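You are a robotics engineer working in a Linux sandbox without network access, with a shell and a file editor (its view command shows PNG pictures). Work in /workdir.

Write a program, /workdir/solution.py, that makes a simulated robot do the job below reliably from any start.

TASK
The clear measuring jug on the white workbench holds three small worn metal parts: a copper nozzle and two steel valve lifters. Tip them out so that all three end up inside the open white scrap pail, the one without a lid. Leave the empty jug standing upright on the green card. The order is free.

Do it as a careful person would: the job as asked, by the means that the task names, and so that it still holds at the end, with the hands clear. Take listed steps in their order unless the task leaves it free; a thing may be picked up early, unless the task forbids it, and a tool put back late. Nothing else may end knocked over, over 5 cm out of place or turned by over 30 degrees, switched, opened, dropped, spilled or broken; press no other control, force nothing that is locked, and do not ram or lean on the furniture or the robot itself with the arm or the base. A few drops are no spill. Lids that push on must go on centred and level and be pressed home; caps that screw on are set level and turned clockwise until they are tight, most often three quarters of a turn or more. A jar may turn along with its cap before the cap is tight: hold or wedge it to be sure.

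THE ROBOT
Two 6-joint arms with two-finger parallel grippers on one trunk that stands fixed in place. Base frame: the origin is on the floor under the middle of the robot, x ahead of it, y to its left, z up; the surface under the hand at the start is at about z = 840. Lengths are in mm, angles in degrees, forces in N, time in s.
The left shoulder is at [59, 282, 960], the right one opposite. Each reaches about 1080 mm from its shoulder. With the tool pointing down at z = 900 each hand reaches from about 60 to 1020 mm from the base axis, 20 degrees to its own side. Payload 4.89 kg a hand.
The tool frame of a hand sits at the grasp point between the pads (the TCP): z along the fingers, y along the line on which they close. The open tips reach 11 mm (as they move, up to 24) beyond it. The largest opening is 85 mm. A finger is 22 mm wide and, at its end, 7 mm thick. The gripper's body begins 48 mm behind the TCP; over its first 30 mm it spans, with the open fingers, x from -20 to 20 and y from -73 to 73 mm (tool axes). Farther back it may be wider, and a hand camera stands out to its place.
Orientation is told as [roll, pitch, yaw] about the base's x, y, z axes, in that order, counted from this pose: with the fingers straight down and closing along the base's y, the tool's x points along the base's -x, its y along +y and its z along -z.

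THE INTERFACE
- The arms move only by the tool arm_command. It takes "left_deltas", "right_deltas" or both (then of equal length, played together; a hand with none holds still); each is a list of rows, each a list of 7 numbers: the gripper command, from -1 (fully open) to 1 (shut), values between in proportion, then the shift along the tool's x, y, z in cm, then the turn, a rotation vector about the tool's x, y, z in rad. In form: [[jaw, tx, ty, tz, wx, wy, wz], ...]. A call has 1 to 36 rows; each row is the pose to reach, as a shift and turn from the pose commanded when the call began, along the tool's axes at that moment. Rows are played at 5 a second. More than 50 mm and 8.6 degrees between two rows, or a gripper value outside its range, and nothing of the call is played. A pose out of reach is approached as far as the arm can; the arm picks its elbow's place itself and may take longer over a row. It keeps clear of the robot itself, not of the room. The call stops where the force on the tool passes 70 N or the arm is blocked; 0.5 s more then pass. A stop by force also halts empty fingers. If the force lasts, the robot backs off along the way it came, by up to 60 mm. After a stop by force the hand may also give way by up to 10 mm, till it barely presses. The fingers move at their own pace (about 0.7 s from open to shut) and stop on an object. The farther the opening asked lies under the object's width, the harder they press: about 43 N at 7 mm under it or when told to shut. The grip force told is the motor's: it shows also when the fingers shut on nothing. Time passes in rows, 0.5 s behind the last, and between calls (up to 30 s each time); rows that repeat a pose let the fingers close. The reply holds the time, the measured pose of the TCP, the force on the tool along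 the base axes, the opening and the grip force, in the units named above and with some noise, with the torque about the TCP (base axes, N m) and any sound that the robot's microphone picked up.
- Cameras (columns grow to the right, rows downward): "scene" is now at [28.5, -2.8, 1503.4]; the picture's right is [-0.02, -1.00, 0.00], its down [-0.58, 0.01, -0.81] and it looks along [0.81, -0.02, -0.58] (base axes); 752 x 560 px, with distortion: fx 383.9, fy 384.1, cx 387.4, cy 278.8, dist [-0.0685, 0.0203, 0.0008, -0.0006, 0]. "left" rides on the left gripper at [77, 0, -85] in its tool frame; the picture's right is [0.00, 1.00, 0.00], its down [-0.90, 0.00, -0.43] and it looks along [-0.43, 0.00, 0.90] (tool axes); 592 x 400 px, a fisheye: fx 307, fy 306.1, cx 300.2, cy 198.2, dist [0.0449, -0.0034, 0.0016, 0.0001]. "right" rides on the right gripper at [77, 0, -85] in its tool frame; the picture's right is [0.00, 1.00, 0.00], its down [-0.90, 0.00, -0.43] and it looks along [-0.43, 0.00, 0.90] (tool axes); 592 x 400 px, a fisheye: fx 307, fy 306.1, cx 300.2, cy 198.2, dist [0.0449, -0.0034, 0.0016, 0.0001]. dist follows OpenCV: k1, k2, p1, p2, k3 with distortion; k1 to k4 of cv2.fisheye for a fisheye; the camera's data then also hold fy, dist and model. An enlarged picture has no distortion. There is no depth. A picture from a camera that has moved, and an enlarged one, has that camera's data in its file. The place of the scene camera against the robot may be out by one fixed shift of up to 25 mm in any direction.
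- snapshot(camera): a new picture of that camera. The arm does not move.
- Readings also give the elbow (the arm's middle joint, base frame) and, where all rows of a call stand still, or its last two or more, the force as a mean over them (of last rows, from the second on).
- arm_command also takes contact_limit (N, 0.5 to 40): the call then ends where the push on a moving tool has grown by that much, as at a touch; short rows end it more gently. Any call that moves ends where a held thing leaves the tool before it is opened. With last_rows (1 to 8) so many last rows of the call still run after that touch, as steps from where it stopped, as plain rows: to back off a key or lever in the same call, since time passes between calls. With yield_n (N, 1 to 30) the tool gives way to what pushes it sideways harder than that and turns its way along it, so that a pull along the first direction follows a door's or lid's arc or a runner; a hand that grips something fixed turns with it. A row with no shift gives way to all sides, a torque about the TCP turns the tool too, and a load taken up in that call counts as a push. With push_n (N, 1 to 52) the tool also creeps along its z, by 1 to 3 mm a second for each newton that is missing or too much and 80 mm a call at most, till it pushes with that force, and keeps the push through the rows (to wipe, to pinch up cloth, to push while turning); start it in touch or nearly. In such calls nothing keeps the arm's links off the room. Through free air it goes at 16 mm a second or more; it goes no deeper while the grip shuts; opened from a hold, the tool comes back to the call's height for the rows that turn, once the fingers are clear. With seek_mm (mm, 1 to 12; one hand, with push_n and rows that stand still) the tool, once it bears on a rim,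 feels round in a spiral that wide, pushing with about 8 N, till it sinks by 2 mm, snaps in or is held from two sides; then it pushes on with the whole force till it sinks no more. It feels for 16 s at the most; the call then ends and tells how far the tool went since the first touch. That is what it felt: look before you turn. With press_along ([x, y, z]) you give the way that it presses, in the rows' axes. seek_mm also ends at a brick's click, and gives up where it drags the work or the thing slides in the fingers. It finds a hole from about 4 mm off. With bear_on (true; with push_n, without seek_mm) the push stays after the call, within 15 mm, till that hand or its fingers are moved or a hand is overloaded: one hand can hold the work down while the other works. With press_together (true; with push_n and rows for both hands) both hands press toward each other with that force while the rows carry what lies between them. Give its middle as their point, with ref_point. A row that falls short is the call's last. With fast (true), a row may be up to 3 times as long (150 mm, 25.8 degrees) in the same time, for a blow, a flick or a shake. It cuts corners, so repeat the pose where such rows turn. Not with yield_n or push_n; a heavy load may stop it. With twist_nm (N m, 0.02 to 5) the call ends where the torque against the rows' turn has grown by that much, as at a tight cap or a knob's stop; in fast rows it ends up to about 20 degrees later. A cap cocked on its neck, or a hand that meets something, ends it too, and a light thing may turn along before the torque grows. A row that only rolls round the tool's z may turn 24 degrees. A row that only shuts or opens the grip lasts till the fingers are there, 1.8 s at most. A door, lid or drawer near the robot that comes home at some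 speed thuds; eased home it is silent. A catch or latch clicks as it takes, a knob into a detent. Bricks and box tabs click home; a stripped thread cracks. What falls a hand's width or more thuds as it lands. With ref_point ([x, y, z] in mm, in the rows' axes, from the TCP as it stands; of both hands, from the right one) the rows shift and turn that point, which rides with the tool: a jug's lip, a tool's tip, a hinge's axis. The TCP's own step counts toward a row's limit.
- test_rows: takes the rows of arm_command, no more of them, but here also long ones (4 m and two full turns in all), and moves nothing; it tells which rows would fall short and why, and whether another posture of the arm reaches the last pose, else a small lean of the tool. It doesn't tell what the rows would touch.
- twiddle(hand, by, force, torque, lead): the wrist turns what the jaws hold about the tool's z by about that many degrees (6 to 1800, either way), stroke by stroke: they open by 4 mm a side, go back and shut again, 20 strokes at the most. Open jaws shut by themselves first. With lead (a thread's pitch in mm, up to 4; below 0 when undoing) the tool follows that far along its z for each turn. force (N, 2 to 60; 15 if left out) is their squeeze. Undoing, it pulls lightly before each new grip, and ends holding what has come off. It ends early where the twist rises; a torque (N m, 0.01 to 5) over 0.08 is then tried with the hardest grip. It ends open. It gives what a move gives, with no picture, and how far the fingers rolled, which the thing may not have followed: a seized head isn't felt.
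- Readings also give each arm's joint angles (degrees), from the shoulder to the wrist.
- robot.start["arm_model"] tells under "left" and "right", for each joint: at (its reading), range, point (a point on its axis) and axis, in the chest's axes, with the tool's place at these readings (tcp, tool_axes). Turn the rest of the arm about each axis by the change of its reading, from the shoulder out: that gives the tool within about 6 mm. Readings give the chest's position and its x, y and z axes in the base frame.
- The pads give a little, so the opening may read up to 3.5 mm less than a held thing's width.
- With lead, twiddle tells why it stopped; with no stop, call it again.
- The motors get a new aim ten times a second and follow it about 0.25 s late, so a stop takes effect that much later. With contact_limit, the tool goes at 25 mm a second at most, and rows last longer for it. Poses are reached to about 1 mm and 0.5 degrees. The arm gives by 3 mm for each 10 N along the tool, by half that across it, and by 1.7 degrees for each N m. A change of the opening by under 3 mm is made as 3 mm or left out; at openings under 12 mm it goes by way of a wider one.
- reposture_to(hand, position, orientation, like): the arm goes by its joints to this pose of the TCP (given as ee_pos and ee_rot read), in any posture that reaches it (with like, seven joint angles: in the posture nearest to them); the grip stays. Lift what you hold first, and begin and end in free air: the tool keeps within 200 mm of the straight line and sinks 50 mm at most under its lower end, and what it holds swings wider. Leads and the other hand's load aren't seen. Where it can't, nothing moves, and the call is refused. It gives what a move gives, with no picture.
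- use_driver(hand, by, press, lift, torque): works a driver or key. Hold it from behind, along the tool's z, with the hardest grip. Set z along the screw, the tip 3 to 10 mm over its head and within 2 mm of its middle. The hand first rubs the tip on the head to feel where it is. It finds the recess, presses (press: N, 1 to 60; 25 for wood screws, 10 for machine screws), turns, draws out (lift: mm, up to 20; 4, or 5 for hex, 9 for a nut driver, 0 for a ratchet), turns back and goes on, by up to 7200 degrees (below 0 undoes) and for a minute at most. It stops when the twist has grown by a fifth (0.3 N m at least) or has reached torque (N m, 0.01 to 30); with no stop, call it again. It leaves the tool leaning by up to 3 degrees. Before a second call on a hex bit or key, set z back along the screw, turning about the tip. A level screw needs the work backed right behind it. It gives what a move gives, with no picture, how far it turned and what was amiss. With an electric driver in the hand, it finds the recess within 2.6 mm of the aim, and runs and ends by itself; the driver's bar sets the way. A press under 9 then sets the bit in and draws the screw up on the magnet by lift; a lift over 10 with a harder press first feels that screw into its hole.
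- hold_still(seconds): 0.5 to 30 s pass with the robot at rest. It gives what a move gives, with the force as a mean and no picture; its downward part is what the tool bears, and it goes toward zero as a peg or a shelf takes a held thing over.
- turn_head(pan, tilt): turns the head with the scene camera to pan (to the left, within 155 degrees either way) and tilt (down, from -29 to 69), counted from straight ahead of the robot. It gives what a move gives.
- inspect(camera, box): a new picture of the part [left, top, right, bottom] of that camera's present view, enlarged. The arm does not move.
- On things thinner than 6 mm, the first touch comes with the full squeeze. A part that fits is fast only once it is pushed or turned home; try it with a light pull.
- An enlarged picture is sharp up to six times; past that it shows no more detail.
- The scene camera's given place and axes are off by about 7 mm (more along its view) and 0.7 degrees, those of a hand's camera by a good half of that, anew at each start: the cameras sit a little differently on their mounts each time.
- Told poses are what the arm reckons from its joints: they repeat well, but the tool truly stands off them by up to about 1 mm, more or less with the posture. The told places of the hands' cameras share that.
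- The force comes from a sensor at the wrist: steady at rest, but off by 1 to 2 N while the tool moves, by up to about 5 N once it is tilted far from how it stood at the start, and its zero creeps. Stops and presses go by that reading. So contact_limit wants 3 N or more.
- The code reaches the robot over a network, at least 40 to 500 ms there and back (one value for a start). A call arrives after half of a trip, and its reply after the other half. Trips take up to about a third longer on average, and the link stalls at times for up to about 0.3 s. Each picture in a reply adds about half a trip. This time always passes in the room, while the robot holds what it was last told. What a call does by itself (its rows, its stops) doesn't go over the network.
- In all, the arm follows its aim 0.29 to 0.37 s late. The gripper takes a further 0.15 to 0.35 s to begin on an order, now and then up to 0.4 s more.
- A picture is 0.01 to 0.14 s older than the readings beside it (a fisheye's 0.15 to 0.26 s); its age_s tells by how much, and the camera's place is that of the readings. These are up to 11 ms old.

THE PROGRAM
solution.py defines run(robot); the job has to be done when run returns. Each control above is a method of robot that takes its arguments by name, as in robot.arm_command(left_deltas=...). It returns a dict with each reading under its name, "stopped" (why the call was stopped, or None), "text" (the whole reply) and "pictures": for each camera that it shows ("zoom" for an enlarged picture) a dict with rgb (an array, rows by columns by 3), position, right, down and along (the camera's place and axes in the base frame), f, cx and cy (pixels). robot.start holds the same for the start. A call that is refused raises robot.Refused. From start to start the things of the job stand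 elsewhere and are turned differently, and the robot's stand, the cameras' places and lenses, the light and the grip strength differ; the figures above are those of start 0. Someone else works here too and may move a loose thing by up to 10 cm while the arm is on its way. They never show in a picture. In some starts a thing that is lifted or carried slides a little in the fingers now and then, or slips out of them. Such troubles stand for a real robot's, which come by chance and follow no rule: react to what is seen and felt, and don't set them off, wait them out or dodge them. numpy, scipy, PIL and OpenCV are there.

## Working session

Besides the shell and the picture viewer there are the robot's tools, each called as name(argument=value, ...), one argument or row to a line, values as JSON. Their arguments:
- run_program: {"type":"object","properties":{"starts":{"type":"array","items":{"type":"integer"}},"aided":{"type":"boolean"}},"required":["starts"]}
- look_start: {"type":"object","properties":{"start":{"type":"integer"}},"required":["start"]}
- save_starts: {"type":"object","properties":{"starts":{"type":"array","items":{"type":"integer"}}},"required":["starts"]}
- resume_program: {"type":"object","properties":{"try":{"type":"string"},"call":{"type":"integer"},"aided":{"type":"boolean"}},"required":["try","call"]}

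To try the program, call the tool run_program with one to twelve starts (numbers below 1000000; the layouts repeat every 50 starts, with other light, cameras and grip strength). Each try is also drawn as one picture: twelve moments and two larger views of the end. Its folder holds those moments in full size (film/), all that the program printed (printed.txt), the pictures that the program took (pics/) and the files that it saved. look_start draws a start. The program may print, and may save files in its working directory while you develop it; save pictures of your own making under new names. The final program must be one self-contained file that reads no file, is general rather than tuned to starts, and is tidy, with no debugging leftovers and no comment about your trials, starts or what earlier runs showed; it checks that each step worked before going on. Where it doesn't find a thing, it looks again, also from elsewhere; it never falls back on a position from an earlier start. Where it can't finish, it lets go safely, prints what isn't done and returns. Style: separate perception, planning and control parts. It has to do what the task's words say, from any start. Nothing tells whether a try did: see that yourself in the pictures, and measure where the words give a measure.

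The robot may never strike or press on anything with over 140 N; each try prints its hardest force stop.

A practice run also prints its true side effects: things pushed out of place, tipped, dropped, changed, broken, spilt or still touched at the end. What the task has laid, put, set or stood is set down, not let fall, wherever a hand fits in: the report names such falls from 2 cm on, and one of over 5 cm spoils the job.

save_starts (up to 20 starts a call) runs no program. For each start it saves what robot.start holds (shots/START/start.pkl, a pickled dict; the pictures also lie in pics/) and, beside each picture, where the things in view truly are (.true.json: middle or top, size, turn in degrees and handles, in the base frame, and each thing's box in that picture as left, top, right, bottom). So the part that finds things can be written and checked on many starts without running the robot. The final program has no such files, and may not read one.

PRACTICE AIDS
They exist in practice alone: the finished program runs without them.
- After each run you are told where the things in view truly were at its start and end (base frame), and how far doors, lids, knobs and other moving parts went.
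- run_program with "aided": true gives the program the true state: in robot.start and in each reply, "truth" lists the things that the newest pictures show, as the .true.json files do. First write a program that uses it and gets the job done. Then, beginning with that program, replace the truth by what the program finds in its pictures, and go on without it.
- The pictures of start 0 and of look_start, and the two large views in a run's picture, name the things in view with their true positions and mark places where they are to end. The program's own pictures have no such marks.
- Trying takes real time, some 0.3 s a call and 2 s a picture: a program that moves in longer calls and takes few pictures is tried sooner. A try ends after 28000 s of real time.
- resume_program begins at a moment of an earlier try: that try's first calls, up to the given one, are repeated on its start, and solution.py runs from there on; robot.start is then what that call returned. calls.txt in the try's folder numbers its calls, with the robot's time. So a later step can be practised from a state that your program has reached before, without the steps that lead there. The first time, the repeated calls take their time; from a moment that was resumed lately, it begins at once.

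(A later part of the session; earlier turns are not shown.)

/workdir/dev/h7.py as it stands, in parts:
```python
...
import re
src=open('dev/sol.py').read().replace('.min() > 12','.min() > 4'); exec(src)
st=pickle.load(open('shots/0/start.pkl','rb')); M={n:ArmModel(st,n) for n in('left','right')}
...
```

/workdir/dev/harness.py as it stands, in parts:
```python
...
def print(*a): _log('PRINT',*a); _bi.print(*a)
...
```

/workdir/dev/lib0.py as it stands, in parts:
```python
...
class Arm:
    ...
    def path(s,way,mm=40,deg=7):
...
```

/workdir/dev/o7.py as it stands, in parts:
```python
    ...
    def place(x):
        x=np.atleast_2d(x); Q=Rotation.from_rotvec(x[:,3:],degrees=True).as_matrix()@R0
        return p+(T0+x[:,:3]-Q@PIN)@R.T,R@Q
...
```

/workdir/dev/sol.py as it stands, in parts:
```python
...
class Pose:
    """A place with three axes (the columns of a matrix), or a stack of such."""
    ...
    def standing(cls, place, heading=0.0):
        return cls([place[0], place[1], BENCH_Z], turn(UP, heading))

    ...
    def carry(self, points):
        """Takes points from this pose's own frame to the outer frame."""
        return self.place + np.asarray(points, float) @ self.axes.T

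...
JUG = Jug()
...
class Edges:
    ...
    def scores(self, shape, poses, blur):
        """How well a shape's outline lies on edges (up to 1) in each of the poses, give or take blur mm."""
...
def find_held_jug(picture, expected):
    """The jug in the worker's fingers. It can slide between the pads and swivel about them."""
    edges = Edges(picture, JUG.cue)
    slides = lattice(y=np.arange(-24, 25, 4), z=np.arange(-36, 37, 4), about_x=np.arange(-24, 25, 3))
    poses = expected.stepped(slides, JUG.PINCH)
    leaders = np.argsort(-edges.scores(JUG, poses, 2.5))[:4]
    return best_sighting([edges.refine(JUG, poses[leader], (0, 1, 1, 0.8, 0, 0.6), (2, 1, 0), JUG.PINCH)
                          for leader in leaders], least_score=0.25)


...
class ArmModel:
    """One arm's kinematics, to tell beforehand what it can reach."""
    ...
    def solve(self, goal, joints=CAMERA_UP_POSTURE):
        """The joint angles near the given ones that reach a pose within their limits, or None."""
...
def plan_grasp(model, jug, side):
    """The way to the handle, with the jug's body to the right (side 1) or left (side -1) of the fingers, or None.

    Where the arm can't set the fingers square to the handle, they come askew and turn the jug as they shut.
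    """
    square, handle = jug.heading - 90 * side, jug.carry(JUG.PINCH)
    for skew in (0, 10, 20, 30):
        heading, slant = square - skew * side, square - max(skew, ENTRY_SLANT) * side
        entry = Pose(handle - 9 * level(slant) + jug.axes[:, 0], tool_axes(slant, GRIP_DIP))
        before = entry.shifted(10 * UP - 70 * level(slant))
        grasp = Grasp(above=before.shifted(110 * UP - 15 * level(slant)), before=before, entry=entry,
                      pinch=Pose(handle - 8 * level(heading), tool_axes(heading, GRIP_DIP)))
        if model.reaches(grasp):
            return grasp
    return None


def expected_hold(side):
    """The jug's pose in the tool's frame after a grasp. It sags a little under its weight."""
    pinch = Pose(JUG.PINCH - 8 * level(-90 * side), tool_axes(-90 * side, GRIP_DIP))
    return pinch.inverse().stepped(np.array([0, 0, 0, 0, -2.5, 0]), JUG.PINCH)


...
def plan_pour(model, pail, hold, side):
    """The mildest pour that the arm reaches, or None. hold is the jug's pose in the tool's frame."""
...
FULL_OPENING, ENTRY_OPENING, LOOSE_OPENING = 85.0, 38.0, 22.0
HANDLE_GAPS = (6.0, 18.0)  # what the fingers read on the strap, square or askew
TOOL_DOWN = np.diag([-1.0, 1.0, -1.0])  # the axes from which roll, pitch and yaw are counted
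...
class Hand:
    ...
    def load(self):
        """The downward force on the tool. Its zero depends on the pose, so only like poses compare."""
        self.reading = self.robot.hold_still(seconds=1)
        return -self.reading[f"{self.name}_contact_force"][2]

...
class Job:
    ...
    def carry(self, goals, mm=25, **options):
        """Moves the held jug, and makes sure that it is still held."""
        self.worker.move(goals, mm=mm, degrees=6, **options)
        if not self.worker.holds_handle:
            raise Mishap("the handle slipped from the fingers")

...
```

```bash
cd /workdir && python3 - <<'E'
s=open('dev/sol.py').read()
def rep(a,b):
    global s
    assert s.count(a)==1,(s.count(a),a); s=s.replace(a,b)
rep("for skew in (0, 10, 20, 30)","for skew in (0, 10, 20)")
rep("HANDLE_GAPS = (6.0, 18.0)","HANDLE_GAPS = (6.0, 16.0)")
rep('''    """The jug in the worker's fingers. It can slide between the pads and swivel about them."""''','''    """The jug in the worker's fingers. It can slide between the pads and swivel about them, but seldom far."""''')
rep('''    leaders = np.argsort(-edges.scores(JUG, poses, 2.5))[:4]
''','''    doubt = 0.0012 * np.linalg.norm(poses.place - expected.place, axis=1)
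    leaders = np.argsort(doubt - edges.scores(JUG, poses, 2.5))[:4]
''')
rep("they come askew and turn the jug as they shut.","they come askew and the jug turns to fit them.")
open('dev/sol.py','w').write(s)
E
awk 'length>120{print FILENAME": "FNR": "length}' dev/sol.py; python3 -m pyflakes dev/sol.py 2>&1 | head; python3 - <<'E'
import re,ast
s=open('/workdir/dev/sol.py').read(); t=ast.parse(s)
names=[n.name for n in ast.walk(t) if isinstance(n,(ast.FunctionDef,ast.ClassDef))]+[x.id for n in t.body if isinstance(n,ast.Assign) for tt in n.targets for x in ast.walk(tt) if isinstance(x,ast.Name)]
print([n for n in names if len(re.findall(r'\b'+n+r'\b',s))<2 and not n.startswith('__')])
E
sed -n '335,575p' dev/sol.py
```

```text
python3.13: No module named pyflakes
['run']
def has_spot(image, where):
    """Whether a patch has a light spot that is broader than print and narrower than a wall's shading."""
    narrow, broad = (cv2.getStructuringElement(cv2.MORPH_ELLIPSE, (size, size)) for size in (7, 31))
    image = cv2.morphologyEx(cv2.GaussianBlur(image, (0, 0), 1), cv2.MORPH_OPEN, narrow)
    return bool(np.any(cv2.morphologyEx(image, cv2.MORPH_TOPHAT, broad)[where] > 0.7))


def jug_shows_parts(picture, jug):
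    """Seen from above, parts in the clear jug are darker than the bench."""
    colours, x, y = patch(picture, jug, 70, 70, z=25.0)
    return has_spot(-colours[..., 1], np.hypot(x, y) < JUG.foot + 3)


def pail_shows_parts(picture, pail):
    """Parts are lighter than the pail's shaded floor, as far as the near rim lets that be seen."""
    colours, x, y = patch(picture, pail, 110, 110, z=20.0)
    eye = pail.inverse().carry(picture["position"])
    share = (PAIL.height - 20) / (eye[2] - 20)
    in_sight = np.hypot(x + share * (eye[0] - x), y + share * (eye[1] - y)) < PAIL.rim - 18
    return has_spot(colours[..., 0], in_sight & (np.hypot(x, y) < PAIL.foot))


# ======================================================================================================
# Planning: where the tool has to go
# ======================================================================================================

CAMERA_MOUNT = np.array([77.0, 0.0, -85.0])  # in the tool's frame
CAMERA_SLANT = 17.5  # a thing this far off the tool's z shows just clear of the fingers
CAMERA_UP_POSTURE = [20, 30, 0, 90, 0, -130, 30]  # joint angles with the wrist turned over, the camera on top
GRIP_DIP = 15.0  # the fingers point down by this much, which keeps the wrist off the bench
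LEAST_DIP = 6.0
ENTRY_SLANT = 15.0  # the open fingers pass the handle at this angle, so that their knuckles clear the jug's body
CARRY_HEIGHT = PAIL.height + 50  # of the jug's foot over the bench
HOVER_HEIGHT = 45.0
LIP_SHORT = 38.0  # the parts fly on, so the lip stays this far short of the pail's middle
LIP_HEIGHT = 18.0  # over the pail's rim
POUR_TILTS = [80, 84, 88, 92, 95, *np.arange(97, 110, 0.5), 111, 113, 115, 118, 121, 124]  # slow where parts slide

Grasp = namedtuple("Grasp", "above before entry pinch")
Pour = namedtuple("Pour", "wait lead_in tip")


class ArmModel:
    """One arm's kinematics, to tell beforehand what it can reach."""

    def __init__(self, start, name):
        model = start["arm_model"][name]
        chest = Pose(start["chest position"], np.transpose(start["chest axes"]))
        self.zero, self.limits = np.array(model["at"], float), np.array(model["range"], float)
        self.points, self.axes = chest.carry(model["point"]), unit(np.array(model["axis"], float)) @ chest.axes.T
        self.tool = chest @ Pose(model["tcp"], Rotation.from_matrix(np.transpose(model["tool_axes"])).as_matrix())
        self.shoulder = self.points[1]
        self.free = self.limits[:, 1] > self.limits[:, 0]

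    def forward(self, joints):
        """The tool's pose, and how it shifts and turns for each joint (per rad)."""
        link, points, axes = Pose(np.zeros(3), np.eye(3)), [], []
        for point, axis, angle in zip(self.points, self.axes, joints - self.zero):
            points.append(link.carry(point))
            axes.append(link.axes @ axis)
            link = link.stepped(np.r_[0, 0, 0, axis * angle], point)
        tool = link @ self.tool
        return tool, np.c_[np.cross(axes, tool.place - points), axes].T * self.free

    def solve(self, goal, joints=CAMERA_UP_POSTURE):
        """The joint angles near the given ones that reach a pose within their limits, or None."""
        joints, weights = np.array(joints, float), np.array([1, 1, 1, 200, 200, 200])
        for _ in range(60):
            tool, jacobian = self.forward(joints)
            error = weights * np.r_[goal.place - tool.place, Rotation.from_matrix(goal.axes @ tool.axes.T).as_rotvec()]
            if np.linalg.norm(error) < 0.3:
                room = np.minimum(joints - self.limits[:, 0], self.limits[:, 1] - joints)
                return joints if room[self.free].min() > 4 else None
            jacobian = weights[:, None] * jacobian
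            step = jacobian.T @ np.linalg.solve(jacobian @ jacobian.T + 25 * np.eye(6), error)
            joints += np.degrees(step) * min(1, 0.3 / np.abs(step).max())
        return None

    def reaches(self, poses):
        joints = CAMERA_UP_POSTURE
        for pose in poses:
            joints = self.solve(pose, joints)
            if joints is None:
                return False
        return True

    def bearing(self, place):
        return heading_of(place - self.shoulder)


def tool_axes(heading, dip, camera_up=True):
    """The fingers point along a heading, dipped below the level, and close sideways."""
    z = turn(level(heading + 90), dip) @ level(heading)
    y = level(heading - 90 if camera_up else heading + 90)
    return np.c_[np.cross(y, z), y, z]


def at_least(pose, height):
    """The pose, raised to a height over the bench if it is lower."""
    return pose.shifted(max(0, BENCH_Z + height - pose.place[2]) * UP)


def viewing_pose(eye, target, camera_up):
    """The tool's pose that puts the hand's camera at eye and shows it the target."""
    sight = target - eye
    axes = tool_axes(heading_of(sight), dip_of(sight) + (-CAMERA_SLANT if camera_up else CAMERA_SLANT), camera_up)
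    return Pose(eye - axes @ CAMERA_MOUNT, axes)


def plan_overlook(model, jug):
    """Looks down into the standing jug, with the fingers well over its rim."""
    middle = jug.carry([15, 0, JUG.height / 2])
    return viewing_pose(middle + 280 * UP - 135 * level(model.bearing(middle)), middle, camera_up=True)


def plan_peek(model, pail):
    """Looks into the pail from as nearly overhead as the arm reaches, with the fingers well over its rim."""
    heading = model.bearing(pail.place)
    axes = tool_axes(heading, 35)
    overhead = Pose(pail.carry([0, 0, PAIL.height + 200]) - axes @ CAMERA_MOUNT, axes)
    poses = [overhead.shifted(-short * level(heading)) for short in range(120, 300, 10)]
    return next((pose for pose in poses if model.reaches([pose])), poses[-1])


def plan_grasp(model, jug, side):
    """The way to the handle, with the jug's body to the right (side 1) or left (side -1) of the fingers, or None.

    Where the arm can't set the fingers square to the handle, they come askew and the jug turns to fit them.
    """
    square, handle = jug.heading - 90 * side, jug.carry(JUG.PINCH)
    for skew in (0, 10, 20):
        heading, slant = square - skew * side, square - max(skew, ENTRY_SLANT) * side
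        entry = Pose(handle - 9 * level(slant) + jug.axes[:, 0], tool_axes(slant, GRIP_DIP))
        before = entry.shifted(10 * UP - 70 * level(slant))
        grasp = Grasp(above=before.shifted(110 * UP - 15 * level(slant)), before=before, entry=entry,
                      pinch=Pose(handle - 8 * level(heading), tool_axes(heading, GRIP_DIP)))
        if model.reaches(grasp):
            return grasp
    return None


def expected_hold(side):
    """The jug's pose in the tool's frame after a grasp. It sags a little under its weight."""
    pinch = Pose(JUG.PINCH - 8 * level(-90 * side), tool_axes(-90 * side, GRIP_DIP))
    return pinch.inverse().stepped(np.array([0, 0, 0, 0, -2.5, 0]), JUG.PINCH)


def plan_release(tool, side):
    """The way off the handle: the hand turns to its slant, draws back and rises over the jug."""
    slanted = Pose(tool.place, turn(UP, -ENTRY_SLANT * side) @ tool.axes)
    clear = slanted.shifted(-75 * level(heading_of(slanted.axes[:, 2])))
    return slanted, clear, at_least(clear, JUG.height + 70)


def tipped_jug(pail, side, heading, lean, tilt):
    """The jug rolled about a heading, its lip over the pail. Leaning it back about its own axis gains reach."""
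    axes = (turn(level(heading - 90), lean * min(1, tilt / 70)) @ turn(level(heading), side * tilt)
            @ turn(UP, heading + 90 * side))
    round_about = np.linspace(0, 2 * np.pi, 181)
    rim, foot = (JUG.body.wall(round_about, z) @ axes.T for z in (JUG.height, 0.0))
    lip = rim[rim[:, 2].argmin()] if tilt else axes @ [-JUG.rim, 0, JUG.height]
    place = pail.place - LIP_SHORT * level(heading - 90 * side) - lip
    lowest = min(lip[2] - JUG.spout * np.sin(np.radians(tilt)), foot[:, 2].min())
    return Pose([*place[:2], BENCH_Z + PAIL.height + LIP_HEIGHT - lowest], axes)


def plan_pour(model, pail, hold, side):
    """The mildest pour that the arm reaches, or None. hold is the jug's pose in the tool's frame."""
    for lean, short in ((8, 0), (14, 0), (20, 0), (20, 15), (20, 30)):
        for swing in (5, -10, 20):
            heading = model.bearing(pail.place) + swing * side
            half_tipped, *tip = (tipped_jug(pail, side, heading, lean, tilt).shifted(-short * level(heading))
                                 @ hold.inverse() for tilt in (60, *POUR_TILTS))
            wait = Pose.standing(pail.place - 320 * level(heading), heading + 90 * side).shifted(CARRY_HEIGHT * UP)
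            lead_in = half_tipped.shifted(LIP_SHORT * level(heading - 90 * side) - 130 * level(heading))
            pour = Pour(wait @ hold.inverse(), lead_in, tip)
            if model.reaches([pour.wait, pour.lead_in, *pour.tip[::8], pour.tip[-1]]):
                return pour
    return None


def choose_hand(models, jug, pail):
    """The hand and the side of the fingers that reach the handle with the least detour and can pour, or None."""
    def detour(choice):
        name, side = choice
        sideways = (jug.heading - (90 + ENTRY_SLANT) * side - models[name].bearing(jug.place) + 180) % 360 - 180
        return abs(sideways) + apart(models[name].shoulder, jug.carry(JUG.PINCH)) / 4

    for name, side in sorted(itertools.product(models, (1, -1)), key=detour):
        if plan_grasp(models[name], jug, side) and plan_pour(models[name], pail, expected_hold(side), side):
            return name, side
    return None


def plan_righting(tool, hold):
    """Lifts the held jug straight up until it can swing freely over the pail, and turns it upright there."""
    jug = tool @ hold
    raised = at_least(tool, PAIL.height + 2 * JUG.radius)
    return [raised, Pose(raised.place, turn(UP, heading_of(jug.axes[:, 1]) - 90) @ hold.axes.T)]


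def spot_on_card(card, pail):
    """The place on the card's middle line that is nearest to its centre and leaves the jug room beside the pail."""
    spots = [card.carry([shift, 0, 0]) for shift in sorted(range(-50, 51, 5), key=abs)]
    return max(spots, key=lambda spot: min(apart(spot, pail.place), PAIL.rim + JUG.radius - 15))


def plan_stand(model, spot, pail, hold, side):
    """The tool's pose with the jug upright on a spot and the hand clear of the pail, or None."""
    for swing in (15, 30, 0, 45, -15, -30, 60):
        jug = Pose.standing(spot, model.bearing(spot) + (90 + swing) * side)
        jug = jug.shifted(-5 * jug.axes[:, 0])
        tool = jug @ hold.inverse()
        too_flat = max(0, LEAST_DIP - dip_of(tool.axes[:, 2]))
        tool = jug.stepped(np.array([0, 0, 0, too_flat * side, 0, 0])) @ hold.inverse()
        if apart(tool.place, pail.place) > PAIL.rim + 55 and model.reaches([tool.shifted(CARRY_HEIGHT * UP), tool]):
            return tool
    return None


def is_on_card(jug, card):
    along, across, _ = np.abs(card.inverse().carry(jug.place))
    return along < CARD.length / 2 - 40 and across < CARD.width / 2 - 10


# ======================================================================================================
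# Control: moving, looking and checking
# ======================================================================================================

FULL_OPENING, ENTRY_OPENING, LOOSE_OPENING = 85.0, 38.0, 22.0
HANDLE_GAPS = (6.0, 16.0)  # what the fingers read on the strap, square or askew
TOOL_DOWN = np.diag([-1.0, 1.0, -1.0])  # the axes from which roll, pitch and yaw are counted
WORK_AREAS = [((750, 0), 400),  # middle and reach of each search: the whole at a glance, then part by part
              *(((x, y), 170) for y in (160, -160, 480, -480) for x in (580, 900))]
SURE_SCORE = 0.44  # from a close look; clutter can pass for the jug in a wide one
WATCH_POSTS = [(400, 390, 1350), (600, 380, 1400)]  # for the left hand's camera; the right one's are mirrored
BUMP = 10  # a force that ends a move which should be free
NEARBY = 140  # covers a thing that someone has moved


class Trouble(Exception):
```

```bash
cd /workdir && python3 - <<'E'
s=open('dev/sol.py').read()
def rep(a,b):
    global s
    assert s.count(a)==1,(s.count(a),a); s=s.replace(a,b)
rep('''                return joints if room[self.free].min() > 4 else None
''','''                return joints if np.all((room > JOINT_MARGINS)[self.free]) else None
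''')
rep('''GRIP_DIP = 15.0 ''','''JOINT_MARGINS = [4, 4, 4, 14, 4, 4, 4]  # the elbow keeps more room: near full stretch, a few mm take many degrees
GRIP_DIP = 15.0 ''')
rep('''    lip = rim[rim[:, 2].argmin()] if tilt else axes @ [-JUG.rim, 0, JUG.height]
''','''    lip = rim[rim[:, 2].argmin()]
''')
open('dev/sol.py','w').write(s)
E
cat > dev/h15.py <<'E'
import sys,pickle; sys.path[:0]=['dev']
import sol; from sol import *
st=pickle.load(open('shots/0/start.pkl','rb')); m=ArmModel(st,'left'); hold=expected_hold(1)
np.set_printoptions(precision=0,suppress=True,linewidth=200)
for mg in(4,12,14,20):
  sol.JOINT_MARGINS[3]=mg; out=[]
  for p in((940,64),(975,99),(975,28),(1011,64),(1031,64),(1051,50),(1080,50),(1110,64)):
    pail=Pose.standing(p); P=plan_pour(m,pail,hold,1)
    if not P: out.append('none'); continue
    j=P.tip[0]@hold; lean=np.degrees(np.arcsin(abs(j.axes[2,1]))); el=min(m.solve(g)[3] for g in P.tip if m.solve(g) is not None)
    out.append('%s lean %.0f el %.0f sh %.0f'%(p,lean,el,pail.place[0]-(P.tip[10]@hold).carry([0,0,144])[0]))
  print(mg,' | '.join(out))
E
python3 dev/h15.py; grep -l "out of reach" runs/02[5-8]_*/log.txt | xargs grep -h "out of reach" | cut -c1-170 | sort | uniq -c | head -20
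```

```text
4 (940, 64) lean 8 el 48 sh -4 | (975, 99) lean 8 el 41 sh -3 | (975, 28) lean 8 el 30 sh -5 | (1011, 64) lean 8 el 18 sh -4 | (1031, 64) lean 14 el 22 sh -4 | (1051, 50) lean 20 el 18 sh -4 | (1080, 50) lean 20 el 20 sh 26 | none
12 (940, 64) lean 8 el 48 sh -4 | (975, 99) lean 8 el 41 sh -3 | (975, 28) lean 8 el 30 sh -5 | (1011, 64) lean 8 el 18 sh -4 | (1031, 64) lean 14 el 22 sh -4 | (1051, 50) lean 20 el 18 sh -4 | (1080, 50) lean 20 el 20 sh 26 | none
14 (940, 64) lean 8 el 48 sh -4 | (975, 99) lean 8 el 41 sh -3 | (975, 28) lean 8 el 30 sh -5 | (1011, 64) lean 8 el 18 sh -4 | (1031, 64) lean 14 el 22 sh -4 | (1051, 50) lean 20 el 18 sh -4 | (1080, 50) lean 20 el 20 sh 26 | none
20 (940, 64) lean 8 el 48 sh -4 | (975, 99) lean 8 el 41 sh -3 | (975, 28) lean 8 el 30 sh -5 | (1011, 64) lean 14 el 33 sh -4 | (1031, 64) lean 14 el 22 sh -4 | (1051, 50) lean 20 el 28 sh 10 | none | none
      1   .. arm_command t 113.4  ['left hand out of reach, approached as far as the arm can: row 1 (row 1: joint 3 at its end (1 is at the shoulder); short by 15.0 mm and 0.0 de
      1   .. arm_command t 114.3  ['left hand out of reach, approached as far as the arm can: row 1 (row 1: joint 3 at its end (1 is at the shoulder); short by 9.0 mm and 0.0 deg
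      1   .. arm_command t 115.6  ['left hand out of reach, approached as far as the arm can: row 1 (row 1: joint 3 at its end (1 is at the shoulder); short by 13.0 mm and 0.0 de
      1   .. arm_command t 116.8  ['left hand out of reach, approached as far as the arm can: row 1 (row 1: joint 3 at its end (1 is at the shoulder); short by 9.0 mm and 0.0 deg
      1   .. arm_command t 119.6  ['left hand out of reach, approached as far as the arm can: row 1 (row 1: joint 3 at its end (1 is at the shoulder); short by 9.0 mm and 0.0 deg
      1   .. arm_command t 125.6  ['left hand out of reach, approached as far as the arm can: row 1 (row 1: joint 3 at its end (1 is at the shoulder); short by 12.0 mm and 0.0 de
      1   .. arm_command t 131.1  ['left hand out of reach, approached as far as the arm can: row 1 (row 1: joint 3 at its end (1 is at the shoulder); short by 10.0 mm and 0.0 de
      1   .. arm_command t 131.6  ['left hand out of reach, approached as far as the arm can: row 1 (row 1: joint 3 at its end (1 is at the shoulder); short by 11.0 mm and 0.0 de
      1   .. arm_command t 134.0  ['left hand out of reach, approached as far as the arm can: row 1 (row 1: joint 3 at its end (1 is at the shoulder); short by 14.0 mm and 0.0 de
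      1   .. arm_command t 134.7  ['left hand out of reach, approached as far as the arm can: row 1 (row 1: joint 3 at its end (1 is at the shoulder); short by 23.0 mm and 0.0 de
      1   .. arm_command t 137.4  ['left hand out of reach, approached as far as the arm can: row 1 (row 1: joint 3 at its end (1 is at the shoulder); short by 15.0 mm and 0.0 de
      1   .. arm_command t 147.8  ['left hand out of reach, approached as far as the arm can: row 1 (row 1: joint 3 at its end (1 is at the shoulder); short by 20.0 mm and 0.0 de
```

```bash
cd /workdir && cp dev/sol.py solution.py && python3 -c "import solution" && awk 'length>120{print FNR": "length}' solution.py; md5sum solution.py
```

```text
1d4b1318bf9e6bf169438ffe626f5ea4  solution.py
```

run_program(
  starts=[35,36,37,38,39,40],
)

```text
start 35: the program ran to its end; ended at 136 s after 85 calls; force stops 0; side effects: none; picture: runs/029_start35/film.png
truly, at the start (base frame, mm): torch nozzle middle [714.0, 170.0, 870.0], turned -45.0 degrees; white scrap pail middle [940.0, 64.0, 937.0], turned -117.0 degrees; valve lifter middle [701.0, 218.0, 869.0], turned -45.0 degrees; valve lifter middle [744.0, 204.0, 869.0], turned -45.0 degrees; measuring jug middle [711.0, 208.0, 912.0], turned 135.0 degrees; green parts card middle [619.0, -111.0, 840.0], turned 97.0 degrees; black bottle cap middle [856.0, 382.0, 1152.0], turned -82.0 degrees
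truly, at the end (base frame, mm): torch nozzle middle [891.0, 58.0, 852.0], turned -168.0 degrees; white scrap pail middle [938.0, 46.0, 937.0], turned -120.0 degrees; valve lifter middle [988.0, 52.0, 853.0], turned 179.0 degrees; valve lifter middle [927.0, 63.0, 853.0], turned 88.0 degrees; measuring jug middle [625.0, -101.0, 913.0], turned 69.0 degrees; green parts card middle [619.0, -111.0, 840.0], turned 97.0 degrees; black bottle cap middle [856.0, 382.0, 1152.0], turned -82.0 degrees; cola bottle middle [856.0, 382.0, 992.0], turned -82.0 degrees
truly, parts that move: first aid cabinet door turns from 0 (shut) to 105 (open) degrees: 0 at the start, 0 to 0 on the way, 0 at the end; engine fan turns from 0 (shut) to 360 (open) degrees: -0 at the start, -0 to -0 on the way, -0 at the end
Done: the jug stands empty on the card.

start 36: the program ran to its end; ended at 126 s after 79 calls; force stops 0; side effects: none; picture: runs/029_start36/film.png
truly, at the start (base frame, mm): torch nozzle middle [714.0, 170.0, 870.0], turned -45.0 degrees; white scrap pail middle [940.0, 64.0, 937.0], turned -117.0 degrees; valve lifter middle [701.0, 218.0, 869.0], turned -45.0 degrees; valve lifter middle [744.0, 204.0, 869.0], turned -45.0 degrees; measuring jug middle [711.0, 208.0, 912.0], turned 135.0 degrees; green parts card middle [481.0, 76.0, 840.0], turned -127.0 degrees; black bottle cap middle [856.0, 382.0, 1152.0], turned -82.0 degrees
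truly, at the end (base frame, mm): torch nozzle middle [885.0, 56.0, 852.0], turned 136.0 degrees; white scrap pail middle [936.0, 40.0, 937.0], turned -111.0 degrees; valve lifter middle [919.0, 54.0, 853.0], turned -4.0 degrees; valve lifter middle [965.0, 56.0, 853.0], turned 21.0 degrees; measuring jug middle [480.0, 88.0, 913.0], turned 82.0 degrees; green parts card middle [481.0, 76.0, 840.0], turned -127.0 degrees; black bottle cap middle [856.0, 382.0, 1152.0], turned -82.0 degrees; cola bottle middle [856.0, 382.0, 992.0], turned -82.0 degrees
truly, parts that move: first aid cabinet door turns from 0 (shut) to 105 (open) degrees: 0 at the start, 0 to 0 on the way, 0 at the end; engine fan turns from 0 (shut) to 360 (open) degrees: -0 at the start, -0 to -0 on the way, -0 at the end
Done: the jug stands empty on the card.

start 37: the program ran to its end; ended at 111 s after 79 calls; force stops 0; side effects: none; picture: runs/029_start37/film.png
truly, at the start (base frame, mm): torch nozzle middle [750.0, 134.0, 870.0], turned -45.0 degrees; white scrap pail middle [975.0, 28.0, 937.0], turned -117.0 degrees; valve lifter middle [737.0, 182.0, 869.0], turned -45.0 degrees; valve lifter middle [779.0, 168.0, 869.0], turned -45.0 degrees; measuring jug middle [746.0, 173.0, 912.0], turned 135.0 degrees; green parts card middle [537.0, 29.0, 840.0], turned -143.0 degrees; black bottle cap middle [892.0, 347.0, 1152.0], turned -82.0 degrees
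truly, at the end (base frame, mm): torch nozzle middle [973.0, -46.0, 852.0], turned 99.0 degrees; white scrap pail middle [974.0, 9.0, 937.0], turned -114.0 degrees; valve lifter middle [960.0, 55.0, 853.0], turned 151.0 degrees; valve lifter middle [1000.0, -22.0, 853.0], turned -87.0 degrees; measuring jug middle [537.0, 32.0, 913.0], turned 75.0 degrees; green parts card middle [537.0, 29.0, 840.0], turned -143.0 degrees; black bottle cap middle [892.0, 347.0, 1152.0], turned -82.0 degrees
truly, parts that move: engine fan turns from 0 (shut) to 360 (open) degrees: -0 at the start, -0 to -0 on the way, -0 at the end
Done: the jug stands empty on the card.

start 38: the program ran to its end; ended at 123 s after 79 calls; force stops 0; side effects: none; picture: runs/029_start38/film.png
truly, at the start (base frame, mm): torch nozzle middle [714.0, 170.0, 870.0], turned -45.0 degrees; white scrap pail middle [940.0, 64.0, 937.0], turned -117.0 degrees; valve lifter middle [701.0, 218.0, 869.0], turned -45.0 degrees; valve lifter middle [744.0, 204.0, 869.0], turned -45.0 degrees; measuring jug middle [711.0, 209.0, 912.0], turned 135.0 degrees; green parts card middle [583.0, -7.0, 840.0], turned -68.0 degrees
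truly, at the end (base frame, mm): torch nozzle middle [879.0, 60.0, 852.0], turned 165.0 degrees; white scrap pail middle [939.0, 62.0, 937.0], turned -117.0 degrees; valve lifter middle [900.0, 23.0, 860.0], turned 48.0 degrees; valve lifter middle [965.0, 8.0, 853.0], turned 115.0 degrees; measuring jug middle [586.0, -3.0, 913.0], turned 78.0 degrees; green parts card middle [583.0, -7.0, 840.0], turned -68.0 degrees; black bottle cap middle [856.0, 382.0, 1152.0], turned -82.0 degrees; cola bottle middle [856.0, 382.0, 992.0], turned -82.0 degrees
truly, parts that move: first aid cabinet door turns from 0 (shut) to 105 (open) degrees: 0 at the start, 0 to 0 on the way, 0 at the end; engine fan turns from 0 (shut) to 360 (open) degrees: -0 at the start, -0 to -0 on the way, -0 at the end
Done: the jug stands empty on the card.

start 39: the program ran to its end; ended at 121 s after 79 calls; force stops 0; side effects: none; picture: runs/029_start39/film.png
truly, at the start (base frame, mm): torch nozzle middle [714.0, 170.0, 870.0], turned -45.0 degrees; white scrap pail middle [940.0, 64.0, 937.0], turned -117.0 degrees; valve lifter middle [701.0, 218.0, 869.0], turned -45.0 degrees; valve lifter middle [744.0, 204.0, 869.0], turned -45.0 degrees; measuring jug middle [711.0, 208.0, 912.0], turned 135.0 degrees; green parts card middle [633.0, -37.0, 840.0], turned 30.0 degrees
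truly, at the end (base frame, mm): torch nozzle middle [889.0, 91.0, 852.0], turned 142.0 degrees; white scrap pail middle [939.0, 62.0, 937.0], turned -118.0 degrees; valve lifter middle [932.0, 109.0, 853.0], turned -142.0 degrees; valve lifter middle [972.0, 28.0, 853.0], turned -165.0 degrees; measuring jug middle [635.0, -30.0, 913.0], turned 75.0 degrees; green parts card middle [633.0, -37.0, 840.0], turned 30.0 degrees; black bottle cap middle [856.0, 382.0, 1152.0], turned -82.0 degrees; cola bottle middle [856.0, 382.0, 992.0], turned -82.0 degrees
truly, parts that move: first aid cabinet door turns from 0 (shut) to 105 (open) degrees: 0 at the start, 0 to 0 on the way, 0 at the end
Done: the jug stands empty on the card.

start 40: the program ran to its end; ended at 119 s after 79 calls; force stops 0; side effects: none; picture: runs/029_start40/film.png
truly, at the start (base frame, mm): torch nozzle middle [714.0, 170.0, 870.0], turned -45.0 degrees; white scrap pail middle [940.0, 64.0, 937.0], turned -117.0 degrees; valve lifter middle [701.0, 218.0, 869.0], turned -45.0 degrees; valve lifter middle [744.0, 204.0, 869.0], turned -45.0 degrees; measuring jug middle [711.0, 208.0, 912.0], turned 135.0 degrees; green parts card middle [627.0, 37.0, 840.0], turned 83.0 degrees
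truly, at the end (base frame, mm): torch nozzle middle [894.0, -6.0, 852.0], turned 54.0 degrees; white scrap pail middle [935.0, 38.0, 937.0], turned -118.0 degrees; valve lifter middle [962.0, 26.0, 853.0], turned 110.0 degrees; valve lifter middle [890.0, 38.0, 853.0], turned -38.0 degrees; measuring jug middle [626.0, 45.0, 913.0], turned 80.0 degrees; green parts card middle [627.0, 37.0, 840.0], turned 83.0 degrees; black bottle cap middle [856.0, 382.0, 1152.0], turned -82.0 degrees; cola bottle middle [856.0, 382.0, 992.0], turned -82.0 degrees
truly, parts that move: first aid cabinet door turns from 0 (shut) to 105 (open) degrees: 0 at the start, 0 to 0 on the way, 0 at the end
Done: the jug stands empty on the card.
```

View /workdir/runs/029_start36/film.png

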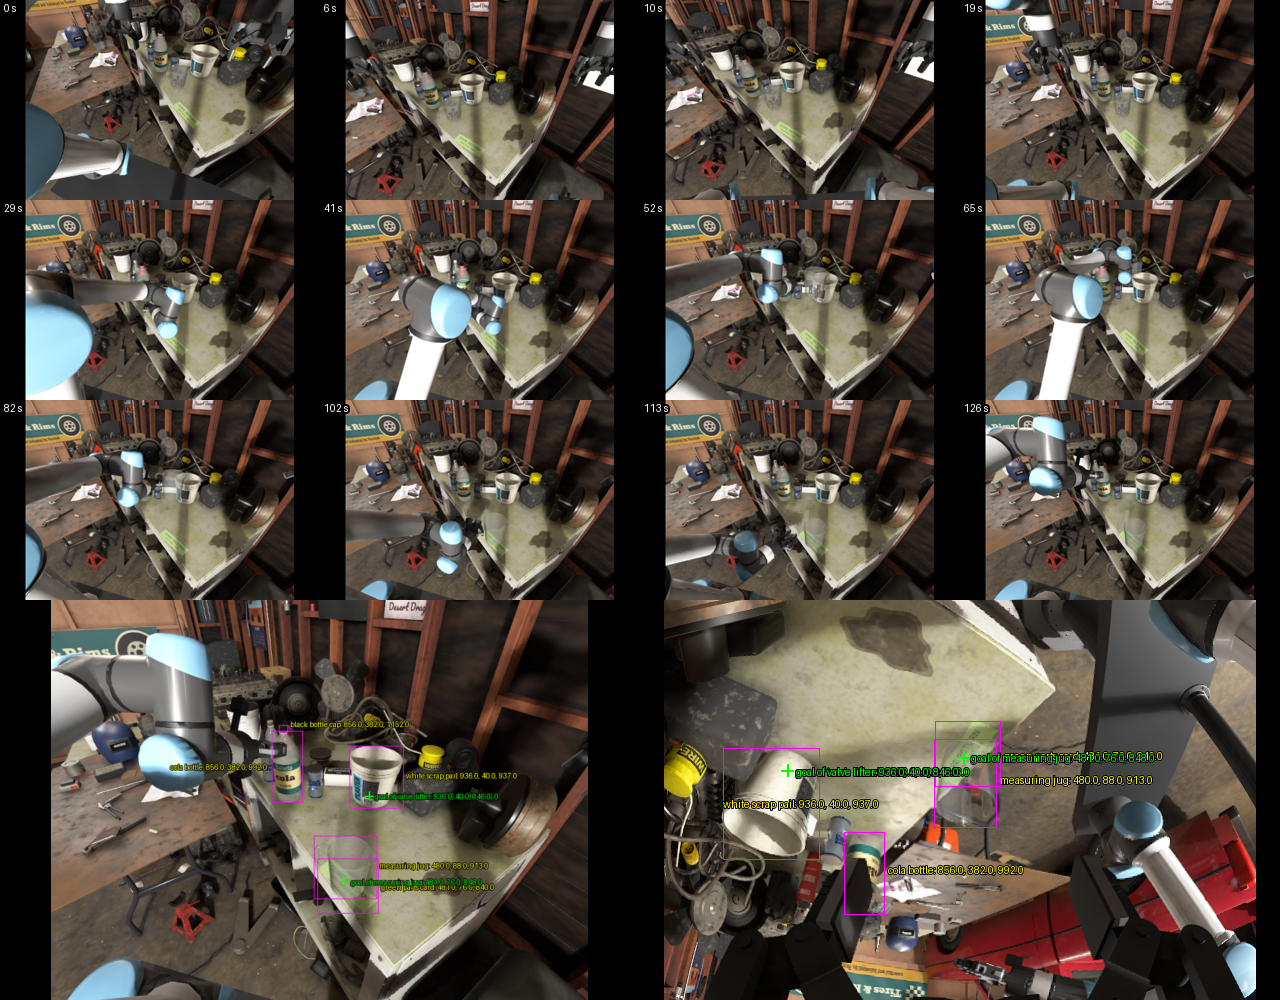

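run_program(
  starts=[41,42,43,44,45,46,47,48,49],
)

```text
start 41: the program ran to its end; ended at 117 s after 79 calls; force stops 0; side effects: none; picture: runs/030_start41/film.png
truly, at the start (base frame, mm): torch nozzle middle [714.0, 170.0, 870.0], turned -45.0 degrees; white scrap pail middle [940.0, 64.0, 937.0], turned -117.0 degrees; valve lifter middle [701.0, 218.0, 869.0], turned -45.0 degrees; valve lifter middle [744.0, 204.0, 869.0], turned -45.0 degrees; measuring jug middle [711.0, 209.0, 912.0], turned 135.0 degrees; green parts card middle [629.0, 82.0, 840.0], turned -16.0 degrees
truly, at the end (base frame, mm): torch nozzle middle [883.0, 43.0, 852.0], turned -158.0 degrees; white scrap pail middle [938.0, 64.0, 937.0], turned -117.0 degrees; valve lifter middle [895.0, 76.0, 853.0], turned 66.0 degrees; valve lifter middle [933.0, 110.0, 853.0], turned 43.0 degrees; measuring jug middle [631.0, 95.0, 913.0], turned 86.0 degrees; green parts card middle [629.0, 82.0, 840.0], turned -16.0 degrees; black bottle cap middle [856.0, 382.0, 1152.0], turned -82.0 degrees; cola bottle middle [856.0, 382.0, 992.0], turned -82.0 degrees
truly, parts that move: first aid cabinet door turns from 0 (shut) to 105 (open) degrees: 0 at the start, 0 to 0 on the way, 0 at the end; engine fan turns from 0 (shut) to 360 (open) degrees: -0 at the start, -0 to -0 on the way, -0 at the end
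Done: the jug stands empty on the card.

start 42: the program ran to its end; ended at 134 s after 79 calls; force stops 0; side effects: none; picture: runs/030_start42/film.png
truly, at the start (base frame, mm): torch nozzle middle [714.0, 170.0, 870.0], turned -45.0 degrees; white scrap pail middle [940.0, 64.0, 937.0], turned -117.0 degrees; valve lifter middle [701.0, 218.0, 869.0], turned -45.0 degrees; valve lifter middle [744.0, 204.0, 869.0], turned -45.0 degrees; measuring jug middle [711.0, 209.0, 912.0], turned 135.0 degrees; green parts card middle [551.0, 43.0, 840.0], turned 12.0 degrees
truly, at the end (base frame, mm): torch nozzle middle [980.0, 64.0, 852.0], turned 126.0 degrees; white scrap pail middle [935.0, 64.0, 937.0], turned -119.0 degrees; valve lifter middle [907.0, 23.0, 853.0], turned 27.0 degrees; valve lifter middle [936.0, 110.0, 853.0], turned 28.0 degrees; measuring jug middle [556.0, 53.0, 913.0], turned 82.0 degrees; green parts card middle [551.0, 43.0, 840.0], turned 12.0 degrees; black bottle cap middle [856.0, 382.0, 1152.0], turned -82.0 degrees; cola bottle middle [856.0, 382.0, 992.0], turned -82.0 degrees
truly, parts that move: first aid cabinet door turns from 0 (shut) to 105 (open) degrees: 0 at the start, 0 to 0 on the way, 0 at the end; engine fan turns from 0 (shut) to 360 (open) degrees: -0 at the start, -0 to -0 on the way, -0 at the end
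Done: the jug stands empty on the card.

start 43: the program ran to its end; ended at 140 s after 85 calls; force stops 0; side effects: none; picture: runs/030_start43/film.png
truly, at the start (base frame, mm): torch nozzle middle [785.0, 99.0, 870.0], turned -45.0 degrees; white scrap pail middle [1011.0, -7.0, 937.0], turned -117.0 degrees; valve lifter middle [772.0, 147.0, 869.0], turned -45.0 degrees; valve lifter middle [815.0, 133.0, 869.0], turned -45.0 degrees; measuring jug middle [782.0, 138.0, 912.0], turned 135.0 degrees; green parts card middle [774.0, -24.0, 840.0], turned -53.0 degrees
truly, at the end (base frame, mm): white scrap pail middle [1009.0, -15.0, 937.0], turned -116.0 degrees; valve lifter middle [1001.0, -48.0, 853.0], turned 169.0 degrees; valve lifter middle [1042.0, -37.0, 853.0], turned -72.0 degrees; measuring jug middle [770.0, -17.0, 913.0], turned 80.0 degrees; green parts card middle [774.0, -24.0, 840.0], turned -53.0 degrees; black bottle cap middle [927.0, 312.0, 1152.0], turned -82.0 degrees
Done: the jug stands empty on the card.

start 44: the program ran to its end; ended at 132 s after 82 calls; force stops 0; side effects: none; picture: runs/030_start44/film.png
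truly, at the start (base frame, mm): torch nozzle middle [714.0, 170.0, 870.0], turned -45.0 degrees; white scrap pail middle [940.0, 64.0, 937.0], turned -117.0 degrees; valve lifter middle [701.0, 218.0, 869.0], turned -45.0 degrees; valve lifter middle [744.0, 204.0, 869.0], turned -45.0 degrees; measuring jug middle [711.0, 209.0, 912.0], turned 135.0 degrees; green parts card middle [631.0, -60.0, 840.0], turned -99.0 degrees
truly, at the end (base frame, mm): torch nozzle middle [925.0, -31.0, 852.0], turned 91.0 degrees; white scrap pail middle [934.0, 29.0, 937.0], turned -116.0 degrees; valve lifter middle [947.0, 47.0, 853.0], turned -6.0 degrees; valve lifter middle [914.0, -8.0, 853.0], turned -79.0 degrees; measuring jug middle [635.0, -52.0, 913.0], turned 76.0 degrees; green parts card middle [631.0, -60.0, 840.0], turned -99.0 degrees; black bottle cap middle [856.0, 382.0, 1152.0], turned -82.0 degrees; cola bottle middle [856.0, 382.0, 992.0], turned -82.0 degrees
truly, parts that move: first aid cabinet door turns from 0 (shut) to 105 (open) degrees: 0 at the start, 0 to 0 on the way, 0 at the end
Done: the jug stands empty on the card.

start 45: the program ran to its end; ended at 140 s after 79 calls; force stops 0; side effects: none; picture: runs/030_start45/film.png
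truly, at the start (base frame, mm): torch nozzle middle [714.0, 170.0, 870.0], turned -45.0 degrees; white scrap pail middle [940.0, 64.0, 937.0], turned -117.0 degrees; valve lifter middle [701.0, 218.0, 869.0], turned -45.0 degrees; valve lifter middle [744.0, 204.0, 869.0], turned -45.0 degrees; measuring jug middle [711.0, 208.0, 912.0], turned 135.0 degrees; green parts card middle [589.0, -52.0, 840.0], turned 43.0 degrees
truly, at the end (base frame, mm): torch nozzle middle [946.0, 95.0, 852.0], turned 62.0 degrees; white scrap pail middle [932.0, 45.0, 937.0], turned -121.0 degrees; valve lifter middle [888.0, 56.0, 853.0], turned -76.0 degrees; valve lifter middle [940.0, 40.0, 853.0], turned 40.0 degrees; measuring jug middle [593.0, -42.0, 913.0], turned 73.0 degrees; green parts card middle [589.0, -52.0, 840.0], turned 43.0 degrees; black bottle cap middle [856.0, 382.0, 1152.0], turned -82.0 degrees; cola bottle middle [856.0, 382.0, 992.0], turned -82.0 degrees
truly, parts that move: first aid cabinet door turns from 0 (shut) to 105 (open) degrees: 0 at the start, 0 to 0 on the way, 0 at the end; engine fan turns from 0 (shut) to 360 (open) degrees: -0 at the start, -0 to -0 on the way, -0 at the end
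Done: the jug stands empty on the card.

start 46: the program ran to its end; ended at 128 s after 82 calls; force stops 0; side effects: none; picture: runs/030_start46/film.png
truly, at the start (base frame, mm): torch nozzle middle [714.0, 170.0, 870.0], turned -45.0 degrees; white scrap pail middle [940.0, 64.0, 937.0], turned -117.0 degrees; valve lifter middle [701.0, 218.0, 869.0], turned -45.0 degrees; valve lifter middle [744.0, 204.0, 869.0], turned -45.0 degrees; measuring jug middle [711.0, 208.0, 912.0], turned 135.0 degrees; green parts card middle [564.0, 67.0, 840.0], turned -156.0 degrees
truly, at the end (base frame, mm): torch nozzle middle [928.0, 1.0, 852.0], turned -105.0 degrees; white scrap pail middle [938.0, 62.0, 937.0], turned -117.0 degrees; valve lifter middle [899.0, 37.0, 853.0], turned -51.0 degrees; valve lifter middle [898.0, 81.0, 853.0], turned 160.0 degrees; measuring jug middle [567.0, 83.0, 913.0], turned 82.0 degrees; green parts card middle [564.0, 67.0, 840.0], turned -156.0 degrees; black bottle cap middle [856.0, 382.0, 1152.0], turned -82.0 degrees; cola bottle middle [856.0, 382.0, 992.0], turned -82.0 degrees
truly, parts that move: first aid cabinet door turns from 0 (shut) to 105 (open) degrees: 0 at the start, 0 to 0 on the way, 0 at the end
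Done: the jug stands empty on the card.

start 47: the program ran to its end; ended at 119 s after 85 calls; force stops 0; side effects: none; picture: runs/030_start47/film.png
truly, at the start (base frame, mm): torch nozzle middle [750.0, 134.0, 870.0], turned -45.0 degrees; white scrap pail middle [975.0, 28.0, 937.0], turned -117.0 degrees; valve lifter middle [737.0, 182.0, 869.0], turned -45.0 degrees; valve lifter middle [779.0, 168.0, 869.0], turned -45.0 degrees; measuring jug middle [746.0, 173.0, 912.0], turned 135.0 degrees; green parts card middle [656.0, 4.0, 840.0], turned -12.0 degrees
truly, at the end (base frame, mm): white scrap pail middle [974.0, 25.0, 937.0], turned -117.0 degrees; valve lifter middle [926.0, 0.0, 853.0], turned 39.0 degrees; valve lifter middle [1012.0, 17.0, 853.0], turned 155.0 degrees; measuring jug middle [658.0, 13.0, 913.0], turned 81.0 degrees; green parts card middle [656.0, 4.0, 840.0], turned -12.0 degrees; black bottle cap middle [892.0, 347.0, 1152.0], turned -82.0 degrees
truly, parts that move: engine fan turns from 0 (shut) to 360 (open) degrees: -0 at the start, -0 to -0 on the way, -0 at the end
Done: the jug stands empty on the card.

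start 48: the program ran to its end; ended at 119 s after 79 calls; force stops 0; side effects: none; picture: runs/030_start48/film.png
truly, at the start (base frame, mm): torch nozzle middle [714.0, 170.0, 870.0], turned -45.0 degrees; white scrap pail middle [940.0, 64.0, 937.0], turned -117.0 degrees; valve lifter middle [701.0, 218.0, 869.0], turned -45.0 degrees; valve lifter middle [744.0, 204.0, 869.0], turned -45.0 degrees; measuring jug middle [711.0, 208.0, 912.0], turned 135.0 degrees; green parts card middle [554.0, -20.0, 840.0], turned -34.0 degrees
truly, at the end (base frame, mm): torch nozzle middle [910.0, 52.0, 852.0], turned -76.0 degrees; white scrap pail middle [938.0, 59.0, 937.0], turned -116.0 degrees; valve lifter middle [918.0, 9.0, 853.0], turned -104.0 degrees; valve lifter middle [987.0, 54.0, 853.0], turned -169.0 degrees; measuring jug middle [555.0, -11.0, 913.0], turned 74.0 degrees; green parts card middle [555.0, -20.0, 840.0], turned -34.0 degrees; black bottle cap middle [856.0, 382.0, 1152.0], turned -82.0 degrees; cola bottle middle [856.0, 382.0, 992.0], turned -82.0 degrees
truly, parts that move: first aid cabinet door turns from 0 (shut) to 105 (open) degrees: 0 at the start, 0 to 0 on the way, 0 at the end
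Done: the jug stands empty on the card.

start 49: the program ran to its end; ended at 125 s after 79 calls; force stops 0; side effects: none; picture: runs/030_start49/film.png
truly, at the start (base frame, mm): torch nozzle middle [714.0, 170.0, 870.0], turned -45.0 degrees; white scrap pail middle [940.0, 64.0, 937.0], turned -117.0 degrees; valve lifter middle [701.0, 218.0, 869.0], turned -45.0 degrees; valve lifter middle [744.0, 204.0, 869.0], turned -45.0 degrees; measuring jug middle [711.0, 208.0, 912.0], turned 135.0 degrees; green parts card middle [613.0, -74.0, 840.0], turned 100.0 degrees
truly, at the end (base frame, mm): torch nozzle middle [927.0, 97.0, 852.0], turned 109.0 degrees; white scrap pail middle [937.0, 53.0, 937.0], turned -120.0 degrees; valve lifter middle [925.0, 74.0, 853.0], turned -81.0 degrees; valve lifter middle [938.0, 21.0, 853.0], turned -54.0 degrees; measuring jug middle [611.0, -68.0, 913.0], turned 71.0 degrees; green parts card middle [613.0, -74.0, 840.0], turned 100.0 degrees; black bottle cap middle [856.0, 382.0, 1152.0], turned -82.0 degrees; cola bottle middle [856.0, 382.0, 992.0], turned -82.0 degrees
truly, parts that move: first aid cabinet door turns from 0 (shut) to 105 (open) degrees: 0 at the start, 0 to 0 on the way, 0 at the end; engine fan turns from 0 (shut) to 360 (open) degrees: -0 at the start, -0 to -0 on the way, -0 at the end
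Done: the jug stands empty on the card.
```

```bash
cd /workdir && python3 - <<'E'
import cv2,glob,numpy as np
rows=[]
for s in(43,47):
    Z=sorted(glob.glob(f'runs/030_start{s}/pics/*zoom*.png')); L=sorted(glob.glob(f'runs/030_start{s}/pics/*left*.png'))
    ims=[cv2.imread(f) for f in(Z[-1],Z[-2],L[-1])]
    ims[0]=(255*(ims[0]/255.)**.6).astype(np.uint8)
    rows.append(np.hstack([cv2.resize(i,(int(i.shape[1]*450/i.shape[0]),450)) for i in ims]))
w=min(r.shape[1] for r in rows); cv2.imwrite('v/n.png',np.vstack([r[:,:w] for r in rows]))
E
grep -c . runs/030_start43/calls.txt runs/030_start47/calls.txt; cat runs/030_start43/printed.txt
```

```text
runs/030_start43/calls.txt:85
runs/030_start47/calls.txt:85
Done: the jug stands empty on the card.
```

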